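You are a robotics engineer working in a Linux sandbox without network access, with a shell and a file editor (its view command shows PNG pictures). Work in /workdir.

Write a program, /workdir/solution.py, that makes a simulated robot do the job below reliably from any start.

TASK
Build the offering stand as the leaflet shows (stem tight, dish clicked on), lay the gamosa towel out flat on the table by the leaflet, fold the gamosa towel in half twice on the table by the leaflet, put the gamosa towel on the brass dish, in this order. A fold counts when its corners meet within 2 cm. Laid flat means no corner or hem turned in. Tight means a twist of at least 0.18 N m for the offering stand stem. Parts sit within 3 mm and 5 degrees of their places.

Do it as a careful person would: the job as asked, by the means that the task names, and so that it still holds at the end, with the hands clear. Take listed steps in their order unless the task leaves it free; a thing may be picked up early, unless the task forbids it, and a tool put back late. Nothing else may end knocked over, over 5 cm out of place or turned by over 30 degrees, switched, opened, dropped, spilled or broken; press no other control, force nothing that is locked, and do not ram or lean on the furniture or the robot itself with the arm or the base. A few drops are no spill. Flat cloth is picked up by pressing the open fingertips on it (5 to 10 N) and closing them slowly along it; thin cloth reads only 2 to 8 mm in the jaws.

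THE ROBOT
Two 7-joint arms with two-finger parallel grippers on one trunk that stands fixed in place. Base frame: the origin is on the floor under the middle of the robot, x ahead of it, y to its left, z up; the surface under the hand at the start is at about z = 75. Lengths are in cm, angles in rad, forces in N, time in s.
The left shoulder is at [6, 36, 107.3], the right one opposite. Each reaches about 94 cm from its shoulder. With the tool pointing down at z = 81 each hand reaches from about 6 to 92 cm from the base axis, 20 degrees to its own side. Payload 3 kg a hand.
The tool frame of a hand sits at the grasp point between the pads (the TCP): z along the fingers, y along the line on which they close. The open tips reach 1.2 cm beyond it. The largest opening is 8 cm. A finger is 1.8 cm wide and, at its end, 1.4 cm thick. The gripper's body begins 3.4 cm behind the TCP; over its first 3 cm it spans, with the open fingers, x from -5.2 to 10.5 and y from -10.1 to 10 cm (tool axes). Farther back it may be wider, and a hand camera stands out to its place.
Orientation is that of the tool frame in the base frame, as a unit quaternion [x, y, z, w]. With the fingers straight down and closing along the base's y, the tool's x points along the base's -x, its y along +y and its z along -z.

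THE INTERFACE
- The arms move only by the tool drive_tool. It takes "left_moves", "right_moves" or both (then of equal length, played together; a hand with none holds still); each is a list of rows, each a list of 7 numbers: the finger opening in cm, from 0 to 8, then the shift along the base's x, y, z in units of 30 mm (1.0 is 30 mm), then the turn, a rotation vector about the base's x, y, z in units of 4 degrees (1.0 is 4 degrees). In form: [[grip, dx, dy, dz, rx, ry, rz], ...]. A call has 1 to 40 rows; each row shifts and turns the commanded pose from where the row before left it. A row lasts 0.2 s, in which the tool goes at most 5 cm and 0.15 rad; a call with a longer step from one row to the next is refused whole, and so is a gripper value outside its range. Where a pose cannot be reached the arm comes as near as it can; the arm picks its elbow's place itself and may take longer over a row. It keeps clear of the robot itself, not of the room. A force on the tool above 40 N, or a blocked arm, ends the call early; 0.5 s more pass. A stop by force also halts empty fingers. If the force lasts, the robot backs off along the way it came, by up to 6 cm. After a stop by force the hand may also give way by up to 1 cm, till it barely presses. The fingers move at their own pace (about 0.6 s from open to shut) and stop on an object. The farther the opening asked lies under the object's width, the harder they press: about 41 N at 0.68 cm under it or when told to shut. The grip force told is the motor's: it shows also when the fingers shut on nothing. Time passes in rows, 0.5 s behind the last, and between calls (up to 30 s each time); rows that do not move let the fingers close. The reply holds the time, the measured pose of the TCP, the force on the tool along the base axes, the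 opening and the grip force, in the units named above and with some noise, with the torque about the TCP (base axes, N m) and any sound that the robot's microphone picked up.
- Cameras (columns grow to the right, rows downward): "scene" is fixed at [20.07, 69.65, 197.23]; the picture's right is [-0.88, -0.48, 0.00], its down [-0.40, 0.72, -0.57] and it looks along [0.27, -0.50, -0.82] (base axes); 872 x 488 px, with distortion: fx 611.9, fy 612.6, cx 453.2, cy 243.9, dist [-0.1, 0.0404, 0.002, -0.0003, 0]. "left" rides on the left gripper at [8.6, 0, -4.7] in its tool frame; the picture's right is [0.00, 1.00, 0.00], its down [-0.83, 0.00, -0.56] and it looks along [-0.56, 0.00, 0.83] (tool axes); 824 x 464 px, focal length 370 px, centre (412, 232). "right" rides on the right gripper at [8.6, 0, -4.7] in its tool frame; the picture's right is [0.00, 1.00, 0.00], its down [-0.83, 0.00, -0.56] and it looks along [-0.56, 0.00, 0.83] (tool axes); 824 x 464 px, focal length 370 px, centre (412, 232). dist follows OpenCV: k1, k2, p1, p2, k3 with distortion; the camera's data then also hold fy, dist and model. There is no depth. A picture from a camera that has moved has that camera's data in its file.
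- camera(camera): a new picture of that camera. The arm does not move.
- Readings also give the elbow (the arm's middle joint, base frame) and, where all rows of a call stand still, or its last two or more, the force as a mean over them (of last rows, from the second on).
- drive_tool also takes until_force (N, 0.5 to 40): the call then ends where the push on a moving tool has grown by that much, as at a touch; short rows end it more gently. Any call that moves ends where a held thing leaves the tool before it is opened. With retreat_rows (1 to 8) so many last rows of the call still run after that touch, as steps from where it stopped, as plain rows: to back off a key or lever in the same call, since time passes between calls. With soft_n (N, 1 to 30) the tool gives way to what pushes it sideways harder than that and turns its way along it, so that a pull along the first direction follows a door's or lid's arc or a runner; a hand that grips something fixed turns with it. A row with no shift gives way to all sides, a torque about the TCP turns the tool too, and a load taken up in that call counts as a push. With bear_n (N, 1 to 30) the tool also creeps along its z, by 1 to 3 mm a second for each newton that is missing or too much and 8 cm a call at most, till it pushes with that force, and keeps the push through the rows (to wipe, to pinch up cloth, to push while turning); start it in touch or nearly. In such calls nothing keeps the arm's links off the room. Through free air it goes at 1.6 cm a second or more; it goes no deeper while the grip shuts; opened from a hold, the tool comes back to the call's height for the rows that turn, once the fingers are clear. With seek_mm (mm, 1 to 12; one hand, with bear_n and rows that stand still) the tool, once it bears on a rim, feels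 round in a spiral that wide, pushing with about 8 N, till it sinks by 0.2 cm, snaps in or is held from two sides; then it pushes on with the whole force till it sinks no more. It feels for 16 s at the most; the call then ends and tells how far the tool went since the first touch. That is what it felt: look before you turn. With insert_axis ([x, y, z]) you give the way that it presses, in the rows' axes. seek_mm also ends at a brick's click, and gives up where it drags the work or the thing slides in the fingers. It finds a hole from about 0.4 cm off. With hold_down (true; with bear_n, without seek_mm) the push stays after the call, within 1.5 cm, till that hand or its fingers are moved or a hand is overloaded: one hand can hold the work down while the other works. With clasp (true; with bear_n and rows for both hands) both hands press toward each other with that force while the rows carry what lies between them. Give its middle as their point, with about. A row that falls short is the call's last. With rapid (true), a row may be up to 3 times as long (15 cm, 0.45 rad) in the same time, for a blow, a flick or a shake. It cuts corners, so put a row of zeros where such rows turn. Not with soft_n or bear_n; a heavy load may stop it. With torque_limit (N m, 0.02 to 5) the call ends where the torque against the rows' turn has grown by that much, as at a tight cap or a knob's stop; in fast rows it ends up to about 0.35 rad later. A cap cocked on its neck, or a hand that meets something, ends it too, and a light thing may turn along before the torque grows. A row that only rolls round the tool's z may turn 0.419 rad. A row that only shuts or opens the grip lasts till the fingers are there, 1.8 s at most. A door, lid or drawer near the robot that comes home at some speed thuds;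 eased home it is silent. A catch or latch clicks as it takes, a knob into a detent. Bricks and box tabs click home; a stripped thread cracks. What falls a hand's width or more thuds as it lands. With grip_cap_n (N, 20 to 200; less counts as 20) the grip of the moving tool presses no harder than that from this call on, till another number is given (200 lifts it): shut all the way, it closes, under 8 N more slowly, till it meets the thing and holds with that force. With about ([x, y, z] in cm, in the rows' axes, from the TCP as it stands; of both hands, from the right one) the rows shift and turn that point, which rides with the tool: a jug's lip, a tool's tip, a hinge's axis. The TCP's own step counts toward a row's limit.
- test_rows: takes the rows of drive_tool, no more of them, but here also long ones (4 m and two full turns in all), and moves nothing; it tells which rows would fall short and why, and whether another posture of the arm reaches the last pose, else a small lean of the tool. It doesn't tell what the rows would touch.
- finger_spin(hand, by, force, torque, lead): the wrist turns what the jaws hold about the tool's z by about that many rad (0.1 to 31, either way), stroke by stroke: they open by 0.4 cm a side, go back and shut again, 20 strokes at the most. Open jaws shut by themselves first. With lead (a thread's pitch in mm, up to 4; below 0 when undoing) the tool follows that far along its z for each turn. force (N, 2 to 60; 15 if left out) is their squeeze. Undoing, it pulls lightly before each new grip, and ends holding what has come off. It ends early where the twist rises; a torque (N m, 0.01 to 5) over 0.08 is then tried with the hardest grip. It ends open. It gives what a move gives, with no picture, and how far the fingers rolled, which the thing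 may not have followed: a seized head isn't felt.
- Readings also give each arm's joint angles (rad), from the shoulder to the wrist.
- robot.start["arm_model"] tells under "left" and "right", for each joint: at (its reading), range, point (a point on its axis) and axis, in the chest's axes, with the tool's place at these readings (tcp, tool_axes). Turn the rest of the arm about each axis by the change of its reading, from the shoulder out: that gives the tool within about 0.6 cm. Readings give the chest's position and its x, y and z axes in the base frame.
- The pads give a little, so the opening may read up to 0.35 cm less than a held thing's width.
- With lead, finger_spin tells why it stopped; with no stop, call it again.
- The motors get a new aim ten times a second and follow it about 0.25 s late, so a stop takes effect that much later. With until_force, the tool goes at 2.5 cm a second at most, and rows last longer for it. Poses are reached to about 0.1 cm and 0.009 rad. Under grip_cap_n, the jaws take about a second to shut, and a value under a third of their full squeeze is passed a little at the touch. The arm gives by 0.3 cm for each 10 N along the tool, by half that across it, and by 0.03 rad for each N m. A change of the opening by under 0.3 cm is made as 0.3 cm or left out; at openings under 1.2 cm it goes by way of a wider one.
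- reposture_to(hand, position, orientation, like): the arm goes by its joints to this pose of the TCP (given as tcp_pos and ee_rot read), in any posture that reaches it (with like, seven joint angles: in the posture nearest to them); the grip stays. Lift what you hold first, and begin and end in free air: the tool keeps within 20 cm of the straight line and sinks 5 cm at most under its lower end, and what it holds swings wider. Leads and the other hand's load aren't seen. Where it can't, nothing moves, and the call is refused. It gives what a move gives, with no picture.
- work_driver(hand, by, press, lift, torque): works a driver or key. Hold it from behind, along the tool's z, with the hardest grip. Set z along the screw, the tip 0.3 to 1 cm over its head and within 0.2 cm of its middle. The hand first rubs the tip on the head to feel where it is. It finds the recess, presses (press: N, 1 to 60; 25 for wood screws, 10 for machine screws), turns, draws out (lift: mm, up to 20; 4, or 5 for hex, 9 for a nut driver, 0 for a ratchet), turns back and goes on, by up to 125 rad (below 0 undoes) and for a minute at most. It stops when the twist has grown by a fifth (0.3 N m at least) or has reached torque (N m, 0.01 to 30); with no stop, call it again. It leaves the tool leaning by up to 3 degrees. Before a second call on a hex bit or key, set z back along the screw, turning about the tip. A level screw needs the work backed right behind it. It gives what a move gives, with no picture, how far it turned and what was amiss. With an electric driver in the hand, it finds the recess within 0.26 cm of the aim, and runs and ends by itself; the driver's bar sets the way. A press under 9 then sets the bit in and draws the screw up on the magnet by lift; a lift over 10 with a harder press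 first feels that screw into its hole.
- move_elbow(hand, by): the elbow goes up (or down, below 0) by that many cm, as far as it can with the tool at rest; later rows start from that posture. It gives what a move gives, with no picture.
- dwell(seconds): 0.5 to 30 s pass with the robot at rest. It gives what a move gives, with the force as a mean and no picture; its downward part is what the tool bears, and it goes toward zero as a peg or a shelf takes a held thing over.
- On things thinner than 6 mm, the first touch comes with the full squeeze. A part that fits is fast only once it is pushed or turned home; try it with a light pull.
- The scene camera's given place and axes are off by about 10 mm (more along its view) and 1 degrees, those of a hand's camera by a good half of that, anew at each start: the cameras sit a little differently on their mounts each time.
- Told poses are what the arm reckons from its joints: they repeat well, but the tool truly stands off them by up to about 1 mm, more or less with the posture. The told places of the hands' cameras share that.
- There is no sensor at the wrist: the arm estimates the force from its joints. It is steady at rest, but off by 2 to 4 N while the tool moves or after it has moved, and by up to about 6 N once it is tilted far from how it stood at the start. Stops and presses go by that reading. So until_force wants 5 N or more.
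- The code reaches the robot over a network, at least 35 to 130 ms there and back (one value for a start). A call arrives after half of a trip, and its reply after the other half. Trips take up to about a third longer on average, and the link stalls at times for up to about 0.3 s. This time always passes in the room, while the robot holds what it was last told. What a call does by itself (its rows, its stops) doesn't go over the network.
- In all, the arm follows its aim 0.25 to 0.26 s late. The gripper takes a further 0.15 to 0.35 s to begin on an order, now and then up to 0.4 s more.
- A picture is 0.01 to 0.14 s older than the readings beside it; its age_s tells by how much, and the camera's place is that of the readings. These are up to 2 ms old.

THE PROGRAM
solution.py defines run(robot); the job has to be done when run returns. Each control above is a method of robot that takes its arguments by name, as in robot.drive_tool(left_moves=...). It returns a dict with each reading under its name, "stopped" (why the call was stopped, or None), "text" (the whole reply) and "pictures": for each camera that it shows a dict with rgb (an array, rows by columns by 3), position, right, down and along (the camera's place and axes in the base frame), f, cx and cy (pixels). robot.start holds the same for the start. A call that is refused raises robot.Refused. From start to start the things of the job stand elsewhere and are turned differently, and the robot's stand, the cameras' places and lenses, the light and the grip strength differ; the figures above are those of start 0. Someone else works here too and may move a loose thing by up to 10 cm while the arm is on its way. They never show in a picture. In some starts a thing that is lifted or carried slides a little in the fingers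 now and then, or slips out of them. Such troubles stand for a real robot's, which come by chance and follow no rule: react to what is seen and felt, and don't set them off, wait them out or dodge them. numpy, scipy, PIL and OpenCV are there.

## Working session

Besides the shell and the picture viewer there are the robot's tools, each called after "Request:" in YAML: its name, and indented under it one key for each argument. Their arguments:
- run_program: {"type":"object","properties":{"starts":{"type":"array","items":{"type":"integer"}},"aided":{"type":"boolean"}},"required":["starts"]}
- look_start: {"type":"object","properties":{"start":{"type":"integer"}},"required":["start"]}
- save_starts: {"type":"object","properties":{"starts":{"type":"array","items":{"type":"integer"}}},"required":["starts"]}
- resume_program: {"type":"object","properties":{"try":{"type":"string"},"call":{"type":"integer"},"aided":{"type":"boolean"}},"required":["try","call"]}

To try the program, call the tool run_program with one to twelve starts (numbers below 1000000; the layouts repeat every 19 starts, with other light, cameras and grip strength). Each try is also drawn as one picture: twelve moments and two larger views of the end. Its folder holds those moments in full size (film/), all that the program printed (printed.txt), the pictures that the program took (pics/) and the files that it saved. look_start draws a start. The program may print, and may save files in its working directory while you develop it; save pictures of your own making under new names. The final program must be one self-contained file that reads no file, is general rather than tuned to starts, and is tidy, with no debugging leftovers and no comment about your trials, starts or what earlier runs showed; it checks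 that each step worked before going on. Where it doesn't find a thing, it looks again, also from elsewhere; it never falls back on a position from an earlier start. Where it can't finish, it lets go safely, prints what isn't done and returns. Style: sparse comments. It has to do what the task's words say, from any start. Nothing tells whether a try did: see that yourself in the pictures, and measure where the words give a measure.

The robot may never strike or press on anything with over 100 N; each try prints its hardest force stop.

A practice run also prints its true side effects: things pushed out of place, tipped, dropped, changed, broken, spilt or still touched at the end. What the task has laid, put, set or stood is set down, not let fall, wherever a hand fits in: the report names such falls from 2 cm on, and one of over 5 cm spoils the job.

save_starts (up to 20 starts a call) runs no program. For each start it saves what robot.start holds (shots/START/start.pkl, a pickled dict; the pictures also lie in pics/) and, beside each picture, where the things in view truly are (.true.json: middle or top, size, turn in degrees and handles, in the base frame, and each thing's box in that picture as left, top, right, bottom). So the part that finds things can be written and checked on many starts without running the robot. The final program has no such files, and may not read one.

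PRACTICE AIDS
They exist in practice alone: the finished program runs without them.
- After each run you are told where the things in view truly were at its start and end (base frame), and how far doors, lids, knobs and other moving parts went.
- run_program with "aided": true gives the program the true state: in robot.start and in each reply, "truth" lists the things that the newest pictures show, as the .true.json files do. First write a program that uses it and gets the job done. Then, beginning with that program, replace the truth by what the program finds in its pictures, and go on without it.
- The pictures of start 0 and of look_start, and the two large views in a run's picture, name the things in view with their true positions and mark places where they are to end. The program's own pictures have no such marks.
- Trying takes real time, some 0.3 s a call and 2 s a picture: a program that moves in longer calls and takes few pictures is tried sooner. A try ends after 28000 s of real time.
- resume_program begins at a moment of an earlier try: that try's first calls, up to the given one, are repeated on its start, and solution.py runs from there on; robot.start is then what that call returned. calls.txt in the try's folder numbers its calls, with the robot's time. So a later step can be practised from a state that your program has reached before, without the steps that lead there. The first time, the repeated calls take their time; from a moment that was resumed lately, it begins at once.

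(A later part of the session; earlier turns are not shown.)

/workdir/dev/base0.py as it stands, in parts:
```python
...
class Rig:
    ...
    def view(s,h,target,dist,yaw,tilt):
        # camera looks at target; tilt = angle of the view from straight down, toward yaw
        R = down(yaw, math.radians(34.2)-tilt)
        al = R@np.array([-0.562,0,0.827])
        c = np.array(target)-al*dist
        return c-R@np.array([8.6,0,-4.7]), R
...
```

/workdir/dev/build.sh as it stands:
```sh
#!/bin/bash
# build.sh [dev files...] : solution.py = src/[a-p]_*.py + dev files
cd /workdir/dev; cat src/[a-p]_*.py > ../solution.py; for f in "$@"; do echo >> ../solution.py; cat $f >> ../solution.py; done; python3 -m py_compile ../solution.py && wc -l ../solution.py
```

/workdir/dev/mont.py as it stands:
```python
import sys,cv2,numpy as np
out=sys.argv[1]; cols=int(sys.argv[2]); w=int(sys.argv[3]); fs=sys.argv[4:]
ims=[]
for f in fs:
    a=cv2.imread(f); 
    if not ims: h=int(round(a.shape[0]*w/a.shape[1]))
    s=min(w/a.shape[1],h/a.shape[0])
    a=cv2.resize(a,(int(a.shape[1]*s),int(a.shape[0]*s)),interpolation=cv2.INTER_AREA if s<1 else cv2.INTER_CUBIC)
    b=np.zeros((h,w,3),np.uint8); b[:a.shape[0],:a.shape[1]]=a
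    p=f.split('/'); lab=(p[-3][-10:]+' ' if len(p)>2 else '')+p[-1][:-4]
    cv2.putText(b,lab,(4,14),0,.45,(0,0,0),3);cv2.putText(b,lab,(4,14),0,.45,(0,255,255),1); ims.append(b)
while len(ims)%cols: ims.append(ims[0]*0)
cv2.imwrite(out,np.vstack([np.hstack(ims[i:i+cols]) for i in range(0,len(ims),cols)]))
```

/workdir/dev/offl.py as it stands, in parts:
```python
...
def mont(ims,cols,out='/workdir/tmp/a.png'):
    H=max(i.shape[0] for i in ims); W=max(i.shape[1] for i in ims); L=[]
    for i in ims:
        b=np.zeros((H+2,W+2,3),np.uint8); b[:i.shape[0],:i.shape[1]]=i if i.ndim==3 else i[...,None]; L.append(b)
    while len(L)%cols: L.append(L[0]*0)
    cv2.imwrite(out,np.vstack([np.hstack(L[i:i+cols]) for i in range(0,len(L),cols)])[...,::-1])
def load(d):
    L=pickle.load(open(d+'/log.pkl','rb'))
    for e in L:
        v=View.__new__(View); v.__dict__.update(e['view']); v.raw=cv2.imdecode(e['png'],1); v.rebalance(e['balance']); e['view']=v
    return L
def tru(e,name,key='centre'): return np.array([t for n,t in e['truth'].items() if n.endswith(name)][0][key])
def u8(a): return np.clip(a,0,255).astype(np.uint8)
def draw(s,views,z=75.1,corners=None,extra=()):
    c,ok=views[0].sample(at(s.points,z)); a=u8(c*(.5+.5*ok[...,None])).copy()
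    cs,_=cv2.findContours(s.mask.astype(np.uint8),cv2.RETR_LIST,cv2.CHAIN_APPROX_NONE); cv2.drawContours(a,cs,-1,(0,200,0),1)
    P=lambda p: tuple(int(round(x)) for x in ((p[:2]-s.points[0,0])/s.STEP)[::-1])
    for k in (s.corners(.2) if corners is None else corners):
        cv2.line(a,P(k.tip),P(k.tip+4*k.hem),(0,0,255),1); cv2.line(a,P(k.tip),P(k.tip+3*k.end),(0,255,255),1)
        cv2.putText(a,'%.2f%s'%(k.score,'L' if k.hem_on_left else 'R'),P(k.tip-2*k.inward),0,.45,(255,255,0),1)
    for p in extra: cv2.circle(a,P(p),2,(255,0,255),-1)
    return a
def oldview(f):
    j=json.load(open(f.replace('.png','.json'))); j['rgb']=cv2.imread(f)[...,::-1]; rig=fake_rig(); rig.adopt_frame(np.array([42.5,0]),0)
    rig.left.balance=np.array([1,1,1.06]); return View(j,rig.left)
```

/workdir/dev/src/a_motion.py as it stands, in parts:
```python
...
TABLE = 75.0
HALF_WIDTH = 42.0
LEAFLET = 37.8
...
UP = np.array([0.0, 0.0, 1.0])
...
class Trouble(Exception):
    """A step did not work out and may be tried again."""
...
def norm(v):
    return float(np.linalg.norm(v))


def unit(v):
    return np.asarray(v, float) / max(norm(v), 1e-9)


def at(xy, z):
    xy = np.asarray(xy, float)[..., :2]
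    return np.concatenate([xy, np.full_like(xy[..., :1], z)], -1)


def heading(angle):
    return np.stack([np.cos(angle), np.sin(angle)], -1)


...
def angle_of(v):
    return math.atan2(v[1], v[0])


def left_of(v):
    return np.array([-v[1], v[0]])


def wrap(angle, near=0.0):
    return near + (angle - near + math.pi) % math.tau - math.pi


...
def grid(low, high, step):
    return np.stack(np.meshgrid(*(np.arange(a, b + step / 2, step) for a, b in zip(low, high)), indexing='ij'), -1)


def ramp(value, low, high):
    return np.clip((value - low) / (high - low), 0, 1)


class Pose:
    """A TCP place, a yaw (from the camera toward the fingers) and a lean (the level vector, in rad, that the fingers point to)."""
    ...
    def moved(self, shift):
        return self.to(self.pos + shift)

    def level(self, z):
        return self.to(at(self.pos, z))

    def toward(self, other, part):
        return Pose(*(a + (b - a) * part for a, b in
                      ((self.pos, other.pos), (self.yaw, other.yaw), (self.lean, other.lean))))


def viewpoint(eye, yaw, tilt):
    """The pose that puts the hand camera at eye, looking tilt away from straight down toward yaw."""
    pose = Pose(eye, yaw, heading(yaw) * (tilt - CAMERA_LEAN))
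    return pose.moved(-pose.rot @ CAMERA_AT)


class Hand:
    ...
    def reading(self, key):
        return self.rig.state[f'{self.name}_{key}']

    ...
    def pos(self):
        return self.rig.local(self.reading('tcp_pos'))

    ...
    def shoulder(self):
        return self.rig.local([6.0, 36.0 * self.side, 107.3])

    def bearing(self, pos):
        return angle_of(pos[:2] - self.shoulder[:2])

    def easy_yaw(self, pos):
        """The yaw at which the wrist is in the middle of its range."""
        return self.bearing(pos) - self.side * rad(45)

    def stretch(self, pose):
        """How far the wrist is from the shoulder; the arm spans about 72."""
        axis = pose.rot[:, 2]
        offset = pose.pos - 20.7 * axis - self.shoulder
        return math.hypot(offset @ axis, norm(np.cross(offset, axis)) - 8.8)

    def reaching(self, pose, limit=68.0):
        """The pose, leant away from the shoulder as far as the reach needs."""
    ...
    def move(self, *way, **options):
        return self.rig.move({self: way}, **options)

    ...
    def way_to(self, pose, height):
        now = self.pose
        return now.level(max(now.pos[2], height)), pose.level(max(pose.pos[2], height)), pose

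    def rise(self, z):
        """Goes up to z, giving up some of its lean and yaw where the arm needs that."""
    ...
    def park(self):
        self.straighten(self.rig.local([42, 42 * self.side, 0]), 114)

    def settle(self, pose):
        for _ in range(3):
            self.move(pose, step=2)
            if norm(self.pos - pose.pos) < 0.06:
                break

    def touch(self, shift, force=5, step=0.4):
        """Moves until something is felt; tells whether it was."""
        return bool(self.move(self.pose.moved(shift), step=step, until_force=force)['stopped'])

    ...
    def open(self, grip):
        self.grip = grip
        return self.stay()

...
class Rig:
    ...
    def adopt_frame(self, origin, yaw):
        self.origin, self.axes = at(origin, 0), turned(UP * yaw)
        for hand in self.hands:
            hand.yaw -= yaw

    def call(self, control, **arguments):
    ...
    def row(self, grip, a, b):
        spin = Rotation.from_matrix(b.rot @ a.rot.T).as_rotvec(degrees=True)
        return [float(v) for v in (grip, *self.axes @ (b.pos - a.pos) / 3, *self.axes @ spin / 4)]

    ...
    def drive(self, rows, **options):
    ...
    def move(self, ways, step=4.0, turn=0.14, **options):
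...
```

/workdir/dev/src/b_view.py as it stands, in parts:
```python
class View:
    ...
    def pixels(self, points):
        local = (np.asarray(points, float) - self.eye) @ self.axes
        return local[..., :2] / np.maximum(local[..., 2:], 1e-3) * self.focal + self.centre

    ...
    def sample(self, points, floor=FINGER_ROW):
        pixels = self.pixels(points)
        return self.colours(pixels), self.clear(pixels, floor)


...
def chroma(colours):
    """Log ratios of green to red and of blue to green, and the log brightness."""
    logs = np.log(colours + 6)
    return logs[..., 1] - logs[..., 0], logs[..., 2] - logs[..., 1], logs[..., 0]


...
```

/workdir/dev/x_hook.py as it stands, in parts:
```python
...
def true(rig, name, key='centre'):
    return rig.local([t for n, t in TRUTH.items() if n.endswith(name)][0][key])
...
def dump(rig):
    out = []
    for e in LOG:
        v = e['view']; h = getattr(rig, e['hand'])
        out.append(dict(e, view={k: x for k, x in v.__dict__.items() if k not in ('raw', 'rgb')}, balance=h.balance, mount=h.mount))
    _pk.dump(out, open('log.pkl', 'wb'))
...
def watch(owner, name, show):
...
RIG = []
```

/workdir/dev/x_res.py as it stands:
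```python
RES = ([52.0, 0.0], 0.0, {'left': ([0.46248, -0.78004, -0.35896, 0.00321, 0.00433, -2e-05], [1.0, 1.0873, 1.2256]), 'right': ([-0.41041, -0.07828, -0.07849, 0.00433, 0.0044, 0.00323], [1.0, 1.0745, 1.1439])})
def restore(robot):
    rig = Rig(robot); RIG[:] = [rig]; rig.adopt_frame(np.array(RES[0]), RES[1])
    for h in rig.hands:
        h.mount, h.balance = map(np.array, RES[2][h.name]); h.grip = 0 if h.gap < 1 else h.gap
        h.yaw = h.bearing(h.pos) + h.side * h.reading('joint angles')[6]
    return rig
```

```bash
cd /workdir/runs; cut -c1-170 038_start2/printed.txt | head -50; echo; cut -c1-170 018_start2/printed.txt | head -30
```

```text
   W [[72.7, -3.5, 75.1], [72.1, 38.0, 75.1], [46.1, 36.8, 75.3], [46.5, -2.4, 75.1]] 0.98 top 76.6
   -> stopped in row 6 (left hand): the force on the tool changed by as much left [47.6, 32.77, 76.32] gap 3.59
   #  | [49.4, 32.77, 76.34] [-4.0, 0.2, 5.6] [-0.05, -0.14, 0.06] 0.22 41.7 {'clock': 363.2}
   W [[72.7, -3.5, 75.1], [72.0, 38.0, 75.1], [48.5, 36.5, 75.3], [46.5, -2.4, 75.1]] 0.96 top 76.8
   -> stopped in row 6 (right hand): the force on the tool changed by as muc right [47.92, 0.65, 76.33] gap 3.66
   #  | [49.64, 0.7, 76.37] [-0.1, 0.5, 7.1] [-0.23, 0.23, -0.02] 0.22 41.9 {'clock': 374.1}
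   W [[72.5, -3.6, 75.1], [72.0, 38.0, 75.1], [48.5, 36.5, 75.3], [48.4, -1.9, 75.1]] 0.94 top 76.8
   =>   [49.35, 32.85, 78.45] [-2.3, 0.8, -0.3] 0.22 [49.62, 0.64, 78.23] [1.1, 1.8, 1.0] 0.22
   W [[72.5, -3.6, 75.1], [72.0, 38.0, 75.1], [48.7, 36.6, 77.4], [48.6, -2.2, 76.8]] 0.93 top 78.9
   tension 0.5 at 32.2
   tension 0.8 at 32.7
   tension 1.1 at 33.4
   tension 1.6 at 33.9
   tension 4.9 at 34.3
   =>   [46.03, 33.82, 102.99] [-2.0, -4.4, -1.1] 0.22 [46.03, -0.46, 102.88] [1.4, 6.0, -0.9] 0.22
   W [[46.6, -3.5, 78.4], [47.1, 37.0, 78.5], [45.0, 37.5, 102.1], [45.0, -3.3, 101.6]] 0.07 top 103.4
   tension 5.2 at 34.3
   =>   [64.9, 33.76, 86.15] [-2.9, -6.6, 1.2] 0.22 [64.88, -0.46, 86.19] [1.2, 6.1, 0.8] 0.22
   W [[47.9, -3.7, 75.6], [47.6, 37.2, 75.1], [63.9, 37.4, 85.1], [63.8, -3.3, 84.7]] 0.69 top 86.6
   =>   [54.02, 33.88, 83.49] [-2.6, -5.6, 0.6] 0.22 [53.96, -0.45, 83.43] [0.8, 6.0, 0.5] 0.22
   W [[47.9, -3.7, 75.6], [47.6, 37.2, 75.1], [53.2, 37.7, 82.4], [53.1, -3.3, 82.0]] 0.51 top 83.8
   =>   [50.92, 33.48, 78.99] [-2.0, -5.0, -0.1] 0.22 [51.18, -0.82, 79.05] [1.4, 5.7, 1.2] 0.22
   W [[47.8, -3.9, 75.6], [47.6, 37.2, 75.1], [49.9, 37.2, 77.9], [50.3, -3.7, 77.6]] 0.5 top 79.4
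   =>   [50.74, 33.42, 76.54] [-2.4, -3.4, 1.0] 0.22 [51.1, -0.81, 76.57] [2.2, 5.8, 1.1] 0.22
   W [[47.8, -3.8, 75.6], [47.7, 37.2, 75.1], [50.5, 37.3, 75.5], [50.1, -3.7, 75.2]] 0.52 top 77.0
   W [[47.6, -4.0, 75.4], [47.8, 37.2, 75.1], [48.4, 36.5, 75.3], [49.1, -3.7, 75.3]] 0.52 top 76.9
   W [[47.6, -3.9, 75.5], [47.6, 37.2, 75.1], [47.8, 36.3, 75.4], [49.2, -3.7, 75.3]] 0.52 top 76.9
   W [[47.5, -3.9, 75.7], [47.6, 37.2, 75.1], [47.9, 36.3, 75.4], [49.1, -3.8, 75.3]] 0.52 top 76.9
   =>   [47.36, 33.49, 89.98] [-2.5, 0.1, -0.8] 7.03 [47.69, -1.0, 90.03] [0.2, 1.0, -0.1] 7.03
   W [[47.5, -3.9, 75.6], [47.6, 37.2, 75.1], [47.9, 36.5, 75.4], [49.1, -3.8, 75.3]] 0.52 top 76.9
   W [[47.5, -3.9, 75.6], [47.6, 37.2, 75.1], [47.9, 36.5, 75.4], [49.1, -3.8, 75.3]] 0.52 top 76.9
   pairs [[0.3, -0.7, 0.3], [1.6, 0.1, -0.3], [-1.2, 40.3, 0.1], [0.1, 41.1, -0.5]]

inset 2 gap 2.5 [2.5, 2.5, 2.5, np.float64(2.2), np.float64(1.9), np.float64(1.6), np.float64(1.3), 0, 0, 0]
   -> stopped in row 7 (right hand): the force on the tool changed by as muc right [53.84, 21.86, 76.39] gap 2.44
   #  | [53.9, 21.93, 76.36] [0.9, 0.5, 7.8] [-0.21, 0.04, 0.04] 0.15 1.0 {'clock': 286.9}
[[63.7, 13.6, 76.0], [57.1, 47.3, 72.6], [55.1, 48.3, 92.1], [52.0, 21.1, 75.1]]
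0.0
[[63.7, 13.6, 76.0], [57.1, 47.2, 72.6], [55.1, 48.4, 92.1], [51.8, 21.2, 75.1]]
   #  | [53.82, 21.87, 76.5] [2.1, -0.2, -0.2] [-0.1, 0.32, 0.02] 2.52 0.0 {'clock': 290.7}
[[63.7, 13.6, 76.0], [57.1, 47.3, 72.6], [55.1, 48.3, 92.1], [51.8, 21.2, 75.1]]
inset 2.5 gap 2.5 [2.5, 2.5, 2.5, np.float64(2.2), np.float64(1.9), np.float64(1.6), np.float64(1.3), 0, 0, 0]
   -> stopped in row 7 (right hand): the force on the tool changed by as muc right [53.87, 22.59, 76.41] gap 2.52
   #  | [53.93, 22.66, 76.37] [2.3, 1.2, 7.2] [-0.1, 0.2, 0.09] 0.0 31.9 {'clock': 298.4}
[[63.6, 13.7, 76.2], [57.1, 47.3, 72.6], [55.1, 48.3, 92.1], [51.6, 21.5, 75.1]]
0.0
[[63.7, 13.6, 76.2], [57.1, 47.3, 72.6], [55.1, 48.4, 92.1], [51.1, 21.8, 75.1]]
   #  | [53.84, 22.58, 76.5] [1.1, 0.1, 0.4] [-0.05, 0.07, 0.08] 2.52 0.0 {'clock': 301.7}
[[63.7, 13.6, 76.2], [57.1, 47.3, 72.6], [55.1, 48.3, 92.1], [51.1, 21.8, 75.1]]
inset 3 gap 3 None
   -> stopped in row 6 (right hand): the force on the tool changed by as muc right [53.67, 23.51, 76.41] gap 3.0
   #  | [53.66, 23.56, 76.36] [1.8, 0.3, 6.7] [-0.17, 0.09, -0.02] 0.15 1.7 {'clock': 313.6}
[[63.6, 13.5, 75.6], [57.1, 47.3, 72.6], [55.1, 48.4, 92.1], [50.8, 22.2, 75.1]]
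0.0
[[63.5, 13.5, 75.7], [57.1, 47.3, 72.6], [55.1, 48.4, 92.1], [50.4, 22.4, 75.1]]
   #  | [53.58, 23.51, 76.57] [1.5, -0.8, 1.1] [0.09, 0.04, 0.09] 3.0 0.0 {'clock': 317.4}
[[63.5, 13.5, 75.7], [57.1, 47.4, 72.6], [55.1, 48.3, 92.1], [50.4, 22.4, 75.1]]
inset 3 gap 3 [3, 3, 3, np.float64(2.66), np.float64(2.3200000000000003), np.float64(1.98), np.float64(1.6400000000000001), np.float64(1.3), 0, 0, 0]
   -> stopped in row 7 (right hand): the force on the tool changed by as muc right [52.82, 24.22, 76.41] gap 3.0
   #  | [52.87, 24.2, 76.4] [1.9, -0.4, 8.0] [-0.1, 0.17, -0.07] 0.15 41.9 {'clock': 325.8}
[[63.5, 13.5, 75.6], [57.1, 47.4, 72.6], [55.1, 48.4, 92.1], [50.1, 23.3, 75.1]]
0.15
[[63.6, 13.5, 75.6], [57.1, 47.3, 72.6], [55.1, 48.4, 92.1], [51.3, 22.9, 75.1]]
```

```bash
cd /workdir/dev; ls ../runs/051_start104/pics | head -4; cat ../runs/051_start104/pics/000_scene.json | head -c 400; echo; for r in 051_start106 051_start104 051_start108 050_start114 050_start100 049_start103; do tail -n 2 ../runs/$r/calls.txt | cut -c1-150; grep STATE ../runs/$r/printed.txt; done; cat last.sh
```

```text
000_left.json
000_left.png
000_right.json
000_right.png
{"position": [1.59, 106.43, 157.94], "right": [-0.9313, -0.3643, 0.0], "down": [-0.2047, 0.5232, -0.8273], "along": [0.3014, -0.7704, -0.5618], "f": 617.1, "cx": 453.2, "cy": 243.9, "fy": 617.8, "dist": [-0.1, 0.0404, 0.002, -0.0003, 0], "model": "radial", "age_s": 0.104}
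199 314.0 s drive_tool
200 314.1 s camera
STATE 200 {'origin': [50.89, 5.88, 0.0], 'yaw': -0.781, 'dish': [25.9, -29.49]}
235 321.2 s drive_tool
236 321.3 s camera
STATE 236 {'origin': [27.5, -5.0, 0.0], 'yaw': 0.0, 'dish': [22.46, -30.82]}
238 364.8 s drive_tool
239 364.9 s camera
STATE 239 {'origin': [37.5, 9.5, 0.0], 'yaw': 0.0, 'dish': [24.58, -27.77]}
216 350.6 s drive_tool
217 350.7 s camera
STATE 217 {'origin': [52.0, 0.0, 0.0], 'yaw': 0.0, 'dish': [25.71, -28.7]}
191 291.9 s drive_tool
192 292.0 s camera
STATE 192 {'origin': [37.5, -9.5, 0.0], 'yaw': 0.0, 'dish': [23.53, -30.86]}
376 530.9 s drive_tool
377 531.0 s camera
STATE 377 {'origin': [32.5, 0.5, 0.0], 'yaw': 0.0, 'dish': [24.014999999999997, -28.405833333333344]}
#!/bin/bash
# last.sh N cols width [pattern] : montage of the last N pictures of the newest run
d=$(ls -d /workdir/runs/*/ | sort | tail -1); cd $d/pics
python3 /workdir/dev/mont.py /workdir/tmp/a.png $2 $3 $(ls *${4}.png | grep -v ^000 | sort -n | tail -$1)
```

```bash
cd /workdir/dev; cat > mkres.py <<'E'
# mkres.py : writes x_res.py with restore(robot) for resumed programs (keyed by the scene camera's place)
import pickle,sys,numpy as np,math,json,glob,re
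R={}
for d in sys.argv[1:]:
    d='/workdir/runs/'+d; L=pickle.load(open(d+'/log.pkl','rb'))
    o,ax=L[-1]['frame']; H={e['hand']:(np.round(e['mount'],5).tolist(),np.round(e['balance'],4).tolist()) for e in L}
    dish=eval(re.search(r'STATE \d+ (\{.*\})',open(d+'/printed.txt').read()).group(1))['dish']
    R[tuple(json.load(open(d+'/pics/000_scene.json'))['position'])]=(np.round(o[:2],3).tolist(),round(math.atan2(ax[1,0],ax[0,0]),5),H,dish)
open('/workdir/dev/x_res.py','w').write('''RESS = %r
def restore(robot):
    p = robot.camera(camera='scene')['pictures']['scene']['position']; CALLS[0] = 0
    RES = RESS[min(RESS, key=lambda k: norm(np.subtract(k, p)))]
    rig = Rig(robot); RIG[:] = [rig]; rig.adopt_frame(np.array(RES[0]), RES[1])
    if 'left_tcp_pos' not in rig.state: rig.call('dwell', seconds=0.5)
    for h in rig.hands:
        h.mount, h.balance = map(np.array, RES[2][h.name]); h.grip = 0 if h.gap < 1 else min(h.gap, 8)
        h.yaw = h.bearing(h.pos) + h.side * h.reading('joint angles')[6]
    return rig, np.array(RES[3])
'''%(R,))
E
python3 mkres.py 051_start106 051_start104 051_start108 050_start114 050_start100 049_start103
cat > src/f_cloth.py <<'E'


def red(colours):
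    return ramp(chroma(colours)[0], -0.42, -0.68)


def white(colours):
    green, blue, _ = chroma(colours)
    return ramp(green, -0.06, -0.02) * ramp(blue, -0.2, -0.12)


def disc(width):
    return cv2.getStructuringElement(cv2.MORPH_ELLIPSE, (2 * round(width / 2 / Sheet.STEP) + 1,) * 2)


class Corner:
    """A corner of the towel: its tip, and the directions of the red long hem and of the white end from there."""
    PRINT = [(grid(low, high, 0.2).reshape(-1, 2), is_red) for low, high, is_red in (
        ((0.3, 0.3), (1.7, 1.1), True), ((2.0, 0.3), (4.0, 1.1), True), ((1.6, 1.8), (1.6, 3.6), True),
        ((-0.9, 0.2), (-0.3, 1.4), False), ((0.2, -0.9), (3.6, -0.3), False), ((0.3, 1.9), (0.9, 3.5), False),
        ((2.3, 1.9), (3.1, 2.9), False))]

    def __init__(self, tip, hem, end, score):
        self.tip, self.hem, self.end, self.score = tip, hem, end, score
        self.inward = unit(hem + end)
        self.side = 1 if end @ left_of(hem) > 0 else -1


class Sheet:
    """The towel from above: a map of its red print, and the outline of all cloth that hangs together with it."""
    STEP = 0.125

    def __init__(self, view, low=(-2, -14), high=(LEAFLET - 0.5, HALF_WIDTH + 2), z=TABLE + 0.1):
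        self.points = grid(low, high, self.STEP)
        colours, self.seen = view.sample(at(self.points, z))
        self.red = (red(colours) * self.seen).astype(np.float32)
        cloth = (cv2.GaussianBlur((white(colours) * self.seen).astype(np.float32), (0, 0), 1) > 0.5) | (self.red > 0.5)
        cloth = cv2.morphologyEx(cv2.morphologyEx(cloth.astype(np.uint8), cv2.MORPH_CLOSE, disc(0.8)), cv2.MORPH_OPEN, disc(0.5))
        _, labels = cv2.connectedComponents(cloth)
        amounts = np.bincount(labels.ravel(), (self.red * cloth).ravel()) * self.STEP ** 2
        self.mask = (labels == amounts.argmax()) & (amounts.max() > 2)
        self.cloth = self.points[self.mask]

    def amount(self, layer, points):
        index = ((points - self.points[0, 0]) / self.STEP)[..., ::-1].astype(np.float32)
        return cv2.remap(layer.astype(np.float32), index.reshape(-1, index.shape[-2], 2), None, cv2.INTER_LINEAR).reshape(index.shape[:-1])

    def refine_corner(self, tip, angle, turn):
        best = None
        for reach, twist in ((0.3, 8), (0.1, 3)):
            options = grid((-2,) * 4, (2,) * 4, 1).reshape(-1, 4) * [reach / 2, reach / 2, rad(twist) / 2, rad(twist)]
            options += [*tip, angle, angle + turn * math.pi / 2] if best is None else best
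            axes = heading(options[:, 2:])
            scores = np.prod([abs(self.amount(self.red, options[:, None, :2] + spots @ axes).mean(1) - (not is_red))
                              for spots, is_red in Corner.PRINT], 0) - 0.1 * abs((axes[:, 0] * axes[:, 1]).sum(1))
            best = options[scores.argmax()]
        return Corner(best[:2], *heading(best[2:]), float(scores.max()))

    def corners(self, least=0.6):
        """The corners that the print shows, the clearest first."""
        half = round(4.5 / self.STEP)
        shapes = list(itertools.product(np.radians(np.arange(0, 360, 10)), (1, -1)))
        best, which = np.full(self.red.shape, -9.0), np.zeros(self.red.shape, int)
        for index, (angle, turn) in enumerate(shapes):
            kernel = np.zeros((2 * half + 1,) * 2, np.float32)
            for spots, is_red in Corner.PRINT:
                cells = np.round(spots @ [heading(angle), turn * left_of(heading(angle))] / self.STEP).astype(int) + half
                np.add.at(kernel, tuple(cells.T), (1 if is_red else -1) / len(spots))
            score = cv2.filter2D(self.red, -1, kernel, borderType=cv2.BORDER_CONSTANT)
            which[score > best] = index
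            best = np.maximum(best, score)
        peaks = np.argwhere((best == cv2.dilate(best, disc(1))) & (best > 1.7) & (cv2.erode(self.seen.astype(np.uint8), disc(3)) > 0))
        found = [self.refine_corner(self.points[i, j], *shapes[which[i, j]]) for i, j in peaks]
        found = sorted((corner for corner in found if corner.score > least), key=lambda corner: -corner.score)
        return [corner for i, corner in enumerate(found) if all(norm(corner.tip - other.tip) > 2 for other in found[:i])]
E
cat > src/g_towel.py <<'E'


def gaze(hand, place, height, yaw=0.0):
    """A picture of a place on the table from above, or from as far out as the arm reaches."""
    for back in range(0, 40, 3):
        pose = viewpoint(at(place - back * heading(yaw), TABLE + height), yaw, rad(10) + math.atan2(back, height))
        if hand.stretch(pose) < 68:
            break
    hand.move(*hand.way_to(pose, 0))
    return hand.look()


class Towel:
    """Lays the towel flat with a long hem toward the robot, folds it twice and puts it on the dish."""
    LENGTH, WIDTH = 41.5, 26.3

    def __init__(self, rig, dish):
        self.rig, self.dish = rig, dish
        self.left, self.right = rig.hands
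        self.near = max(3.0, self.left.shoulder[0] + 29)

    def go(self, hand, *way, **options):
        return hand.move(*(hand.reaching(pose) for pose in way), **options)

    def carry(self, middles, span, yaw, along=(0.0, 1.0), **options):
        """Moves both hands, a span apart, with their middle along a way."""
        offset = at(along, 0) * span / 2
        ways = {hand: [hand.reaching(Pose(middle + hand.side * offset, angle_of(along) - math.pi / 2 - hand.side * yaw), 70)
                       for middle in middles] for hand in self.rig.hands}
        return self.rig.move(ways, **options)

    def holding(self, *hands):
        if min(hand.gap for hand in hands) < 0.08:
            raise Trouble('the cloth is not in the fingers')

    def pinch(self, hand, spot, yaw, surface=TABLE):
        """Presses the open fingertips on the cloth and closes them along it."""
        hand.grip = 4.0
        self.go(hand, Pose(at(spot, surface + 6), yaw), step=2.5)
        hand.touch(-6 * UP, force=6, step=0.5)
        self.rig.drive({hand: [[grip] + [0.0] * 6 for grip in (4.0, 2.5, 0.0, 0.0)]}, bear_n=7)
        hand.grip = 0
        hand.move(hand.pose.moved(2.5 * UP), step=1)
        self.holding(hand)

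    def pinch_corner(self, hand, corner):
        for look in (True, False):
            spot = corner.tip + 2.8 * corner.inward
            easy = hand.easy_yaw(spot)
            yaw = easy + np.clip(wrap(angle_of(corner.inward) - easy), -rad(158), rad(158))
            if look:
                hand.grip = 8
                self.go(hand, *hand.way_to(Pose(at(spot, TABLE + 16), yaw), 0))
                again = [other for other in Sheet(hand.look(), corner.tip - 8, corner.tip + 8).corners(0.3)
                         if other.side == corner.side and norm(other.tip - corner.tip) < 3]
                if not again:
                    raise Trouble('the corner is no longer where it was seen')
                corner = again[0]
        self.pinch(hand, spot, yaw)

    def trail(self, yaw):
        """Lets the towel hang from the left hand and draws it out along the table."""
        left, x = self.left, self.near + 7
        self.go(left, left.pose.level(max(left.pos[2], 104)), Pose((x, 6, 124), yaw), Pose((x, -5, 124), yaw), step=3)
        self.rig.call('dwell', seconds=1)
        self.go(left, *(Pose((x, y, z), yaw) for y, z in ((0, 117), (20, 103), (39, 95))), step=2)
        self.holding(left)

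    def second_corner(self):
        """The corner at the other end of the long hem that the left hand holds."""
        sheet = Sheet(gaze(self.right, np.array([self.near + 7, 10]), 32, rad(70)))
        for corner in sheet.corners():
            if corner.side < 0 and 26 < norm(at(corner.tip, TABLE) - self.left.pos) < 41:
                return corner

    def tauten(self, most):
        """Draws the hands apart till the cloth between them is just taut."""
        apart = unit(self.left.pos - self.right.pos)
        shift = apart * max(most - norm(self.left.pos - self.right.pos), 0) / 2
        if self.rig.move({hand: [hand.pose.moved(hand.side * shift)] for hand in self.rig.hands}, step=0.15, until_force=6)['stopped']:
            self.rig.move({hand: [hand.pose.moved(-hand.side * 0.2 * apart)] for hand in self.rig.hands})
        self.holding(*self.rig.hands)
        return norm(self.left.pos - self.right.pos)

    def let_go(self):
        """Opens both hands at once, in the air, so that the pleats spring flat."""
        for hand in self.rig.hands:
            hand.grip = 7.0
        self.rig.drive({hand: [[7.0] + [0.0] * 6] * 2 for hand in self.rig.hands})
        self.rig.move({hand: [hand.pose.level(88), hand.pose.moved([0, 3, 0]).level(104)] for hand in self.rig.hands})
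        self.right.park()

    def lay(self):
        near = self.near
        y = next((y for y in np.arange(18, 12, -0.5)
                  if self.left.stretch(self.left.reaching(Pose((near + 27.5, y + 19, 101), 0), 70)) < 70.5), 12)
        span = min(norm(self.left.pos - self.right.pos) - 2, 33)
        self.carry([np.array([near + 12, y + 2, 106])], span, rad(45), step=2.5)
        span = self.tauten(39)
        self.carry([np.array([near + x, y, z]) for x, z in ((26, 104), (27.5, 101))], span, rad(45), step=2)
        self.rig.call('dwell', seconds=1)
        self.carry([np.array([near + x, y, z]) for x, z in ((19, 92), (6.5, 81), (2, 79))], span, rad(45), step=1.5)
        self.let_go()

    def survey(self, height=42):
        return Sheet(gaze(self.left, np.array([self.near + 13, 17]), height))

    def spread(self):
        corners = self.survey().corners()
        first = next(corner for corner in corners if corner.side > 0)
        self.pinch_corner(self.left, first)
        for yaw in (0, -25, 25):
            self.trail(rad(yaw))
            second = self.second_corner()
            if second:
                break
            self.right.park()
        else:
            raise Trouble('no second corner showed')
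        self.pinch_corner(self.right, second)
        self.lay()

    def scoop(self, edges, inward, opening, thickness, steps, vary=0.0):
        """Takes all layers at an edge: the inner finger pins them while the outer one comes in from the bare table."""
        def pose(hand, gap):
            edge, yaw = edges[hand]
            roll = thickness * ((1 - vary) / (opening + 1.4) + vary / (max(gap, 1.3) + 1.4))
            return Pose(at(edge + inward * (opening - gap / 2 - 0.5), TABLE + 3), yaw, inward * roll)

        for hand in edges:
            hand.grip = opening
        self.rig.move({hand: hand.way_to(pose(hand, opening), 86) for hand in edges}, step=3)
        for hand in edges:
            hand.settle(pose(hand, opening))
            hand.touch(-3 * UP, force=5, step=0.5)
        gaps = [*np.linspace(opening, 1.3, steps), 0.0]
        for before, gap in zip(gaps, gaps[1:]):
            rows = {}
            for hand in edges:
                hand.grip, start = float(gap), pose(hand, before)
                rows[hand] = [self.rig.row(gap, start, start.toward(pose(hand, gap), 0.5))] * 2 + [self.rig.row(gap, start, start)] * (1 if gap else 3)
            self.rig.drive(rows, bear_n=6)
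        self.rig.move({hand: [hand.pose.moved(2 * UP)] for hand in edges}, step=1)
        self.holding(*edges)

    def near_corner(self, view, hand, place):
        for corner in Sheet(view, place - 9, place + 9).corners(0.35):
            if corner.side == hand.side and corner.end[0] > 0.7:
                return corner.tip
        raise Trouble('a corner is not where it should be')

    def fold_long(self, corners):
        """Lifts the near hem, lays the far half down in its place and brings the held hem back onto it."""
        near, hands = self.near, self.rig.hands
        along = unit(corners[0] - corners[1])
        inward = -left_of(along)
        edges = {}
        self.right.rise(104)
        for hand, tip in zip(hands, corners):
            hand.grip = 8
            pose = Pose(at(tip - hand.side * 4 * along + inward, TABLE + 14), angle_of(inward) - hand.side * rad(90))
            hand.move(*hand.way_to(pose, 0))
            edges[hand] = self.near_corner(hand.look(), hand, tip) - hand.side * 4 * along, pose.yaw
        self.scoop(edges, inward, 3.6, 0.06, 4)
        span = norm(self.left.pos - self.right.pos)
        y = next((y for y in np.arange(18, 13, -0.5) if self.left.stretch(Pose((near + 7, y + 19.5, 76), 0)) < 70), 13)
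        middle = (self.left.pos + self.right.pos) / 2
        self.carry([middle + (3, 0, 10), middle + (3, 0, 19), np.array([near + 2, y, 103])], span - 0.5, rad(90), step=2)
        span = self.tauten(37)
        self.carry([np.array([near + x, y, z]) for x, z in ((-2, 103), (-0.5, 100))], span, rad(90), step=1)
        self.carry([np.array([near + x, y, z]) for x, z in ((7.5, 95), (18.5, 86), (15.5, 87), (11.5, 86.5), (7.5, 83.5))], span, rad(90), step=1.5)
        tips = [self.near_corner(hand.look(), hand, np.array([near, y + hand.side * 20.7])) for hand in hands]
        along = unit(tips[0] - tips[1])
        self.carry([at((tips[0] + tips[1]) / 2 - 3.2 * left_of(along), 79)], span, rad(90), along, step=1)
        self.carry([(self.left.pos + self.right.pos) / 2], span - 0.4, rad(90), along)
        self.let_go()
E
cat > x_tow.py <<'E'
def corners_true(rig):
    return true(rig, 'towel', 'own_corners')
def tw(rig, tag=''):
    rig.call('camera', camera='scene'); t = TRUTH['gamosa towel']; k = corners_true(rig)
    print('\n W%d' % CALLS[0], tag, k.round(1).tolist(), t['lies_open'], t['top_z'], end=' '); return k
def pairs(k):
    d = np.linalg.norm(k[:, None] - k[None], axis=2); return d
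watch(Towel, 'tauten', lambda r, t, *a: 'T%.1f f%.1f' % (r, (t.right.force - t.left.force)[1] / 2))
watch(Towel, 'holding', lambda r, t, *h: 'g' + '/'.join('%.2f' % x.gap for x in h))
watch(Sheet, 'corners', lambda r, *a: '<' + ' '.join('%.1f,%.1f%s%d:%.2f' % (*c.tip, '?RL'[c.side], math.degrees(angle_of(c.inward)), c.score) for c in r) + '>')
for name in ('trail', 'lay', 'fold_long', 'scoop'):
    watch(Towel, name, lambda r, t, *a, name=name: tw(t.rig, name) is None)
E
cat > x_e1.py <<'E'
def run(robot):
    rig, dish = restore(robot); t = Towel(rig, dish)
    try:
        rig.right.park(); t.spread()
        k = t.survey().corners()
        k = sorted([c.tip for c in k if c.end[0] > .7], key=lambda p: -p[1])
        t.fold_long(k); t.survey(32)
    except Trouble as e: print('TROUBLE', e); tw(rig)
    finally: dump(rig)
E
./build.sh x_hook.py x_res.py x_tow.py x_e1.py
```

```text
1312 ../solution.py
```

Request:
resume_program:
  try: "050_start100"
  call: 192
  aided: true

```text
start 100: the program ran to its end; ended at 355 s after 28 calls; force stops 0; side effects: xo towel is still touched; picture: runs/055_start100/film.png
truly, at the start (base frame, cm): offering stand foot middle [61.0, -39.9, 80.3], turned -91.0 degrees; petal ring middle [43.5, -27.0, 75.6], turned 20.0 degrees; silver collar middle [43.2, -37.3, 76.0], turned -3.0 degrees; offering stand stem middle [45.6, -47.0, 77.5], turned -105.0 degrees; brass dish middle [59.0, -14.0, 76.7], turned -90.0 degrees; gamosa towel middle [52.5, 16.8, 76.9], its own corners [[46.2, 20.7, 76.1], [46.1, 7.8, 78.3], [55.0, 2.1, 76.1], [58.4, 21.9, 75.1]], 28% lying open; table by the leaflet top [59.5, -10.0, 75.0], turned -90.0 degrees; brass dish top [59.0, -14.0, 76.5], turned -90.0 degrees
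truly, at the end (base frame, cm): offering stand foot middle [61.0, -40.3, 80.3], turned -83.0 degrees; brass dish middle [61.0, -40.3, 91.7], turned -123.0 degrees; gamosa towel middle [46.8, 20.5, 81.4], its own corners [[44.9, 9.7, 75.9], [47.4, 27.7, 93.2], [49.1, 20.3, 75.5], [50.8, 6.3, 75.2]], 28% lying open; table by the leaflet top [59.5, -10.0, 75.0], turned -90.0 degrees; brass dish top [61.0, -40.3, 91.5], turned -123.0 degrees; offering stand leaflet middle [85.0, -10.0, 88.3], turned -90.0 degrees
<6.1,20.5R-12:0.64> <9.4,15.8L74:0.37 7.0,18.2L50:0.36 6.4,20.6R-20:0.32> g0.25 g0.23 
 W13 trail [[2.5, 18.8, 75.4], [10.8, 37.4, 93.5], [14.2, 31.1, 76.0], [7.6, 18.3, 75.1]] 0.35 95.4 <3.3,15.0R72:0.87 3.0,19.0R134:0.74> g0.23 
 W22 trail [[7.4, 19.2, 75.9], [9.9, 37.3, 93.2], [11.6, 29.8, 75.5], [13.3, 15.8, 75.2]] 0.28 95.2 <7.2,19.6R135:0.90 13.3,16.2L179:0.71> <9.3,13.2R85:0.47> TROUBLE the corner is no longer where it was seen

 W27  [[7.4, 19.2, 75.9], [9.9, 37.2, 93.2], [11.6, 29.8, 75.5], [13.3, 15.8, 75.2]] 0.28 95.2
```

```bash
cd /workdir/dev; cat > t_v.py <<'E'
exec(open('offl.py').read())
import sys
L=load(sorted(glob.glob('../runs/%s_*'%sys.argv[1]))[int(os.environ.get('I',0))])
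sel=[int(a) for a in sys.argv[3:]] or range(len(L))
ims=[]
for i in sel:
    e=L[i]; v=e['view']; im=u8(v.rgb).copy()
    if 'gamosa towel' in e['truth']:
        for n,p in zip('CBAD',v.pixels(tru(e,'towel','own_corners'))): cv2.putText(im,n,tuple(int(x) for x in np.clip(p,-999,2000)),0,.6,(0,0,255),2)
    cv2.putText(im,'%d c%d %s'%(i,e['call'],e['by'][:2]),(5,20),0,.6,(255,255,0),2); ims.append(cv2.resize(im,None,fx=float(os.environ.get('S',.7)),fy=float(os.environ.get('S',.7)),interpolation=cv2.INTER_AREA))
mont(ims,int(sys.argv[2]))
E
python3 t_v.py 055 2
```

```text
(no output)
```

View /workdir/tmp/a.png

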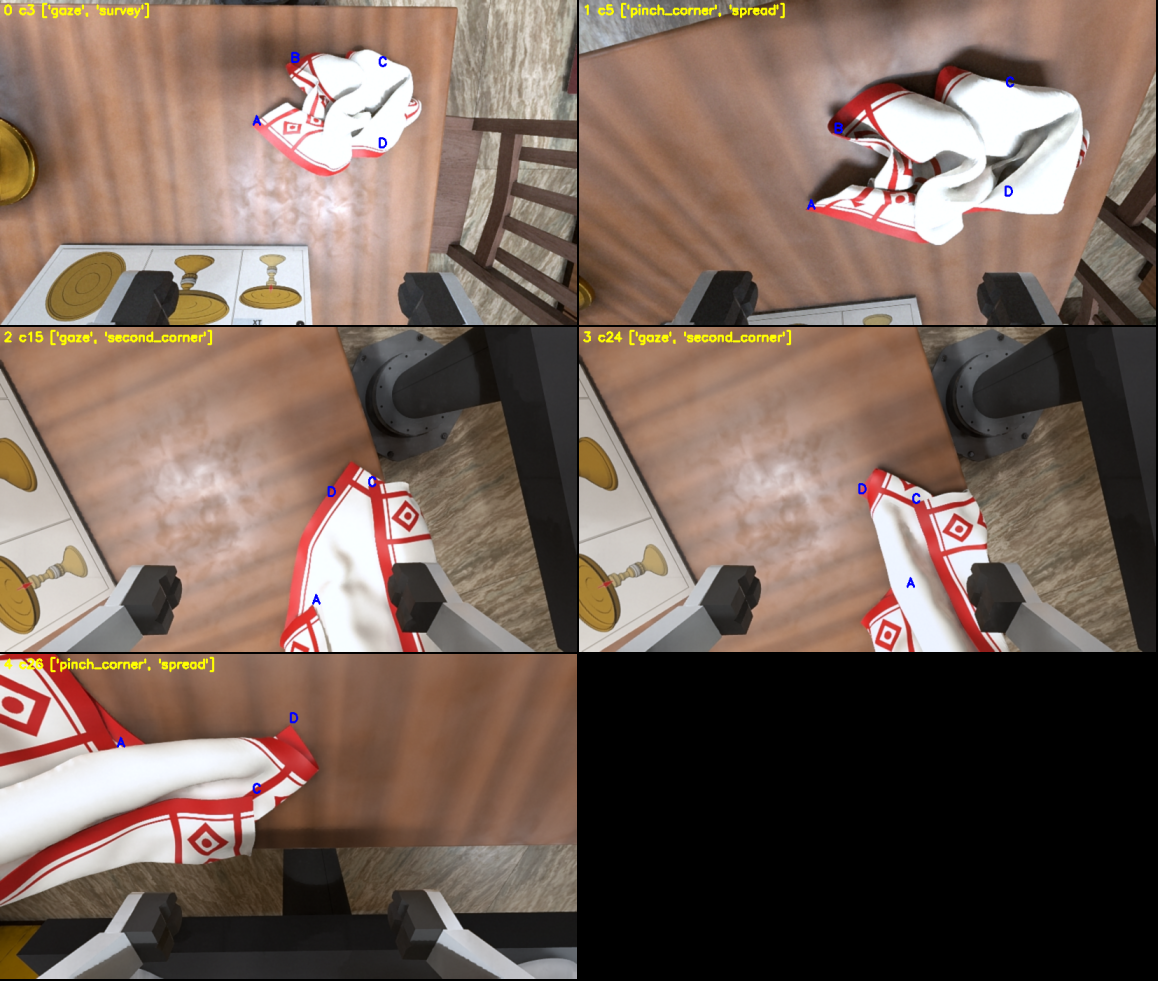

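```bash
cd /workdir/dev; sed -i "s/'L' if k.hem_on_left else 'R'/'?RL'[k.side]/" offl.py; cat > t_sh.py <<'E'
exec(open('offl.py').read())
ims=[]
L=load('../runs/055_start100')
for e in L:
    s=Sheet(e['view']); a=draw(s,[e['view']],corners=s.corners(.1),extra=tru(e,'towel','own_corners')); ims.append(cv2.resize(a[:260,160:],None,fx=2,fy=2))
s=Sheet(L[0]['view']); ims.append(cv2.resize(u8(s.red*255)[:260,160:],None,fx=2,fy=2))
mont(ims,3)
E
python3 t_sh.py
```

```text
(no output)
```

View /workdir/tmp/a.png

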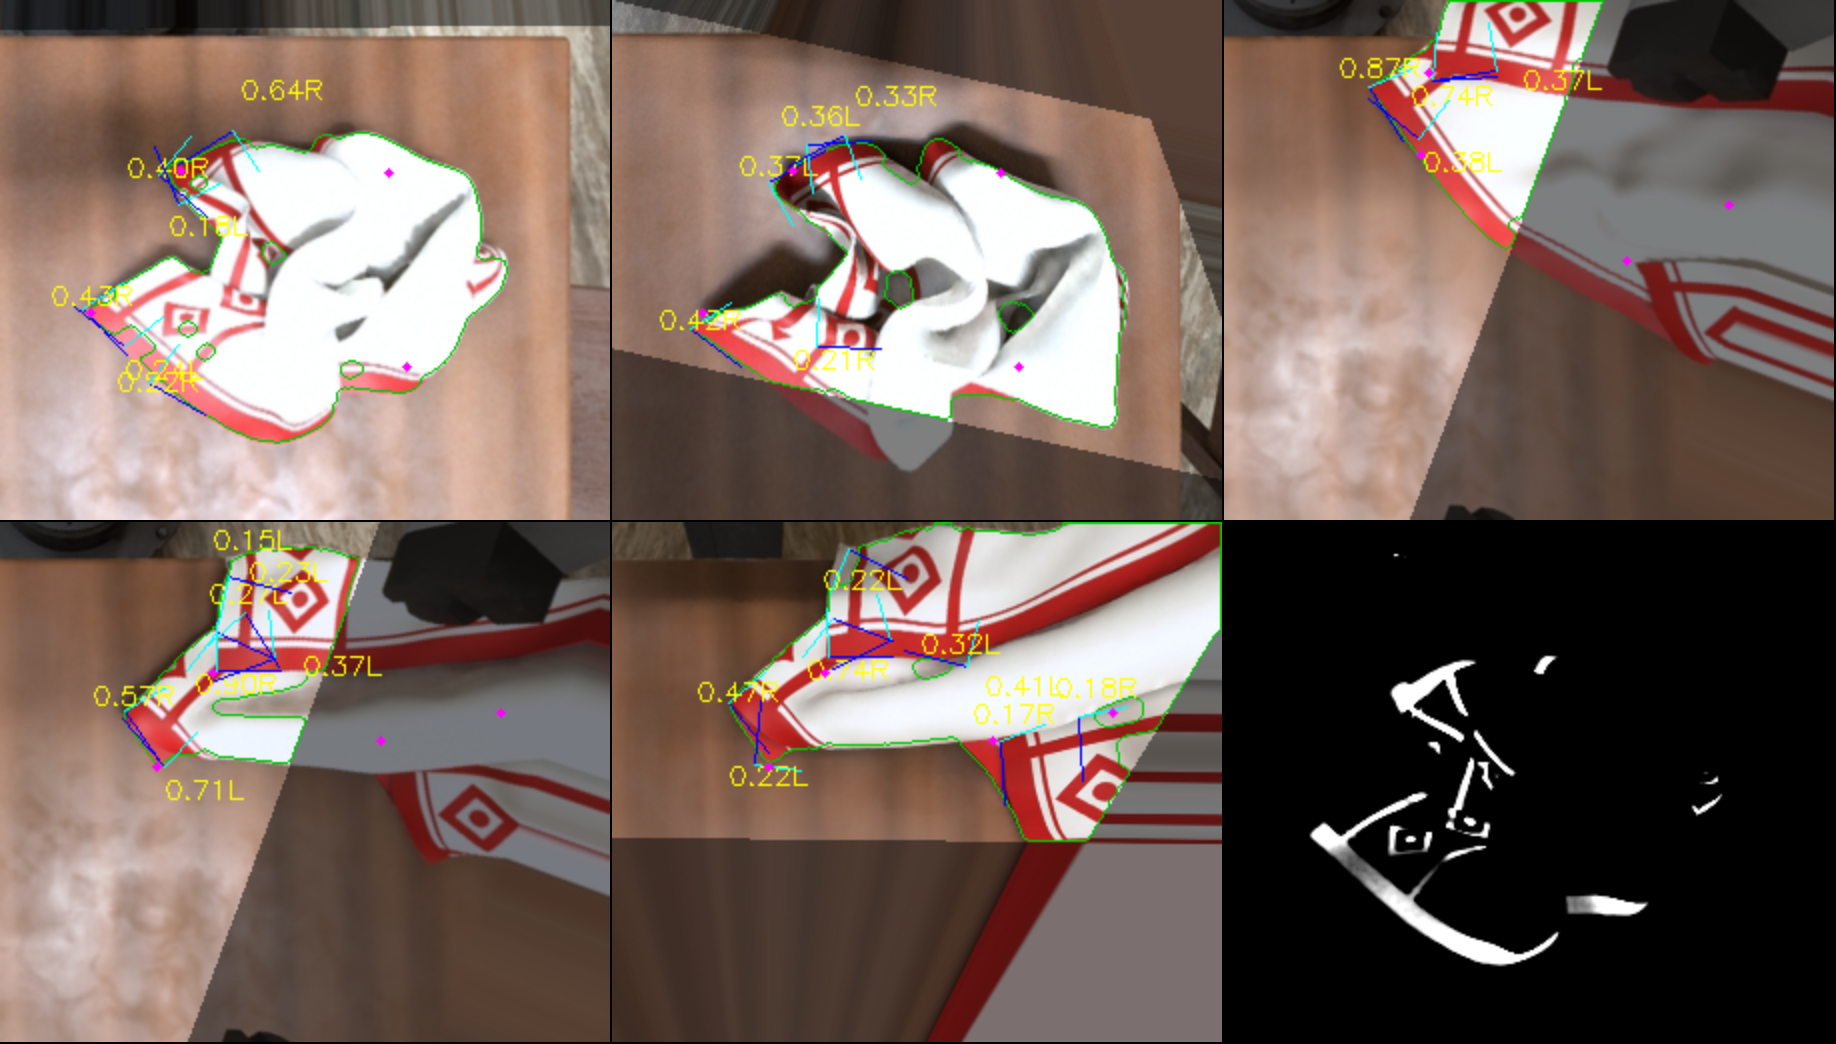

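```bash
cd /workdir/dev; cat > t_pat2.py <<'E'
exec(open('offl.py').read())
v=oldview('../runs/019_start2/pics/269_left.png')
s=Sheet(v); cs=s.corners(); ims=[]
for c in cs[:4]:
    g=grid((-2,-2),(12,14),.04); p=c.tip+g@[c.hem,c.end]
    a=u8(v.sample(at(p,75.1))[0]).copy()
    for i in range(-2,15): cv2.line(a,(0,int((i+2)/.04)),(8,int((i+2)/.04)),(0,0,255),1); cv2.line(a,(int((i+2)/.04),0),(int((i+2)/.04),8),(0,0,255),1)
    ims.append(a); print(c.tip,c.score)
mont(ims,4)
for d in (100,101,102,103,104,105,106,108,110,114):
    e=[e for e in load('../runs/048_start%d'%d) if e.get('tag')=='towel'][0]; v=e['view']
    c,ok=v.sample(at(grid((3,-10),(35,38),.25),75.1)); c=c[ok]; g,b,l=chroma(c)
    w=c[(g<-.2)&(g>-.55)&(b<-.12)&(b>-.4)]; r=c[g<-1]; wh=c[(g>-.04)&(c[:,0]<240)&(c[:,0]>90)]
    print(d,'wood',np.median(w,0),np.percentile((w[:,0]-w[:,1])/(w[:,1]-w[:,2]),(5,50,95)),'red',np.median(r,0),'white',np.median(wh,0))
E
python3 t_pat2.py
```

```text
[ 3.18 37.2 ] 0.9524166022097854
[ 3.6  -3.38] 0.8453393021477773
100 wood [122.31  89.2   73.86] [1.76 2.13 2.63] red [211.92  53.19  50.81] white [219.68 222.67 230.66]
101 wood [114.05  84.1   69.92] [1.85 2.1  2.5 ] red [203.46  53.48  59.41] white [220.51 230.27 240.71]
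102 wood [131.76  96.58  78.53] [1.78 1.98 2.38] red [229.63  64.79  63.04] white [215.74 219.13 223.03]
103 wood [134.37  96.53  75.02] [1.61 1.81 2.16] red [221.03  58.08  50.97] white [221.44 223.9  224.56]
104 wood [91.6  66.55 53.5 ] [1.66 1.97 2.49] red [164.95  40.46  41.95] white [203.47 214.78 226.96]
105 wood [118.13  86.08  67.97] [1.57 1.83 2.27] red [206.83  53.96  50.31] white [218.95 224.06 225.24]
106 wood [119.2   85.05  64.75] [1.53 1.67 1.93] red [210.13  56.35  51.5 ] white [229.   239.69 240.38]
108 wood [103.99  74.57  57.69] [1.57 1.79 2.12] red [189.05  50.54  47.28] white [220.61 238.5  251.34]
110 wood [124.76  90.82  71.54] [1.48 1.79 2.21] red [213.82  55.46  50.8 ] white [217.63 224.86 227.55]
114 wood [129.81  95.28  76.36] [1.58 1.81 2.2 ] red [220.13  59.97  58.41] white [218.24 225.58 228.16]
```

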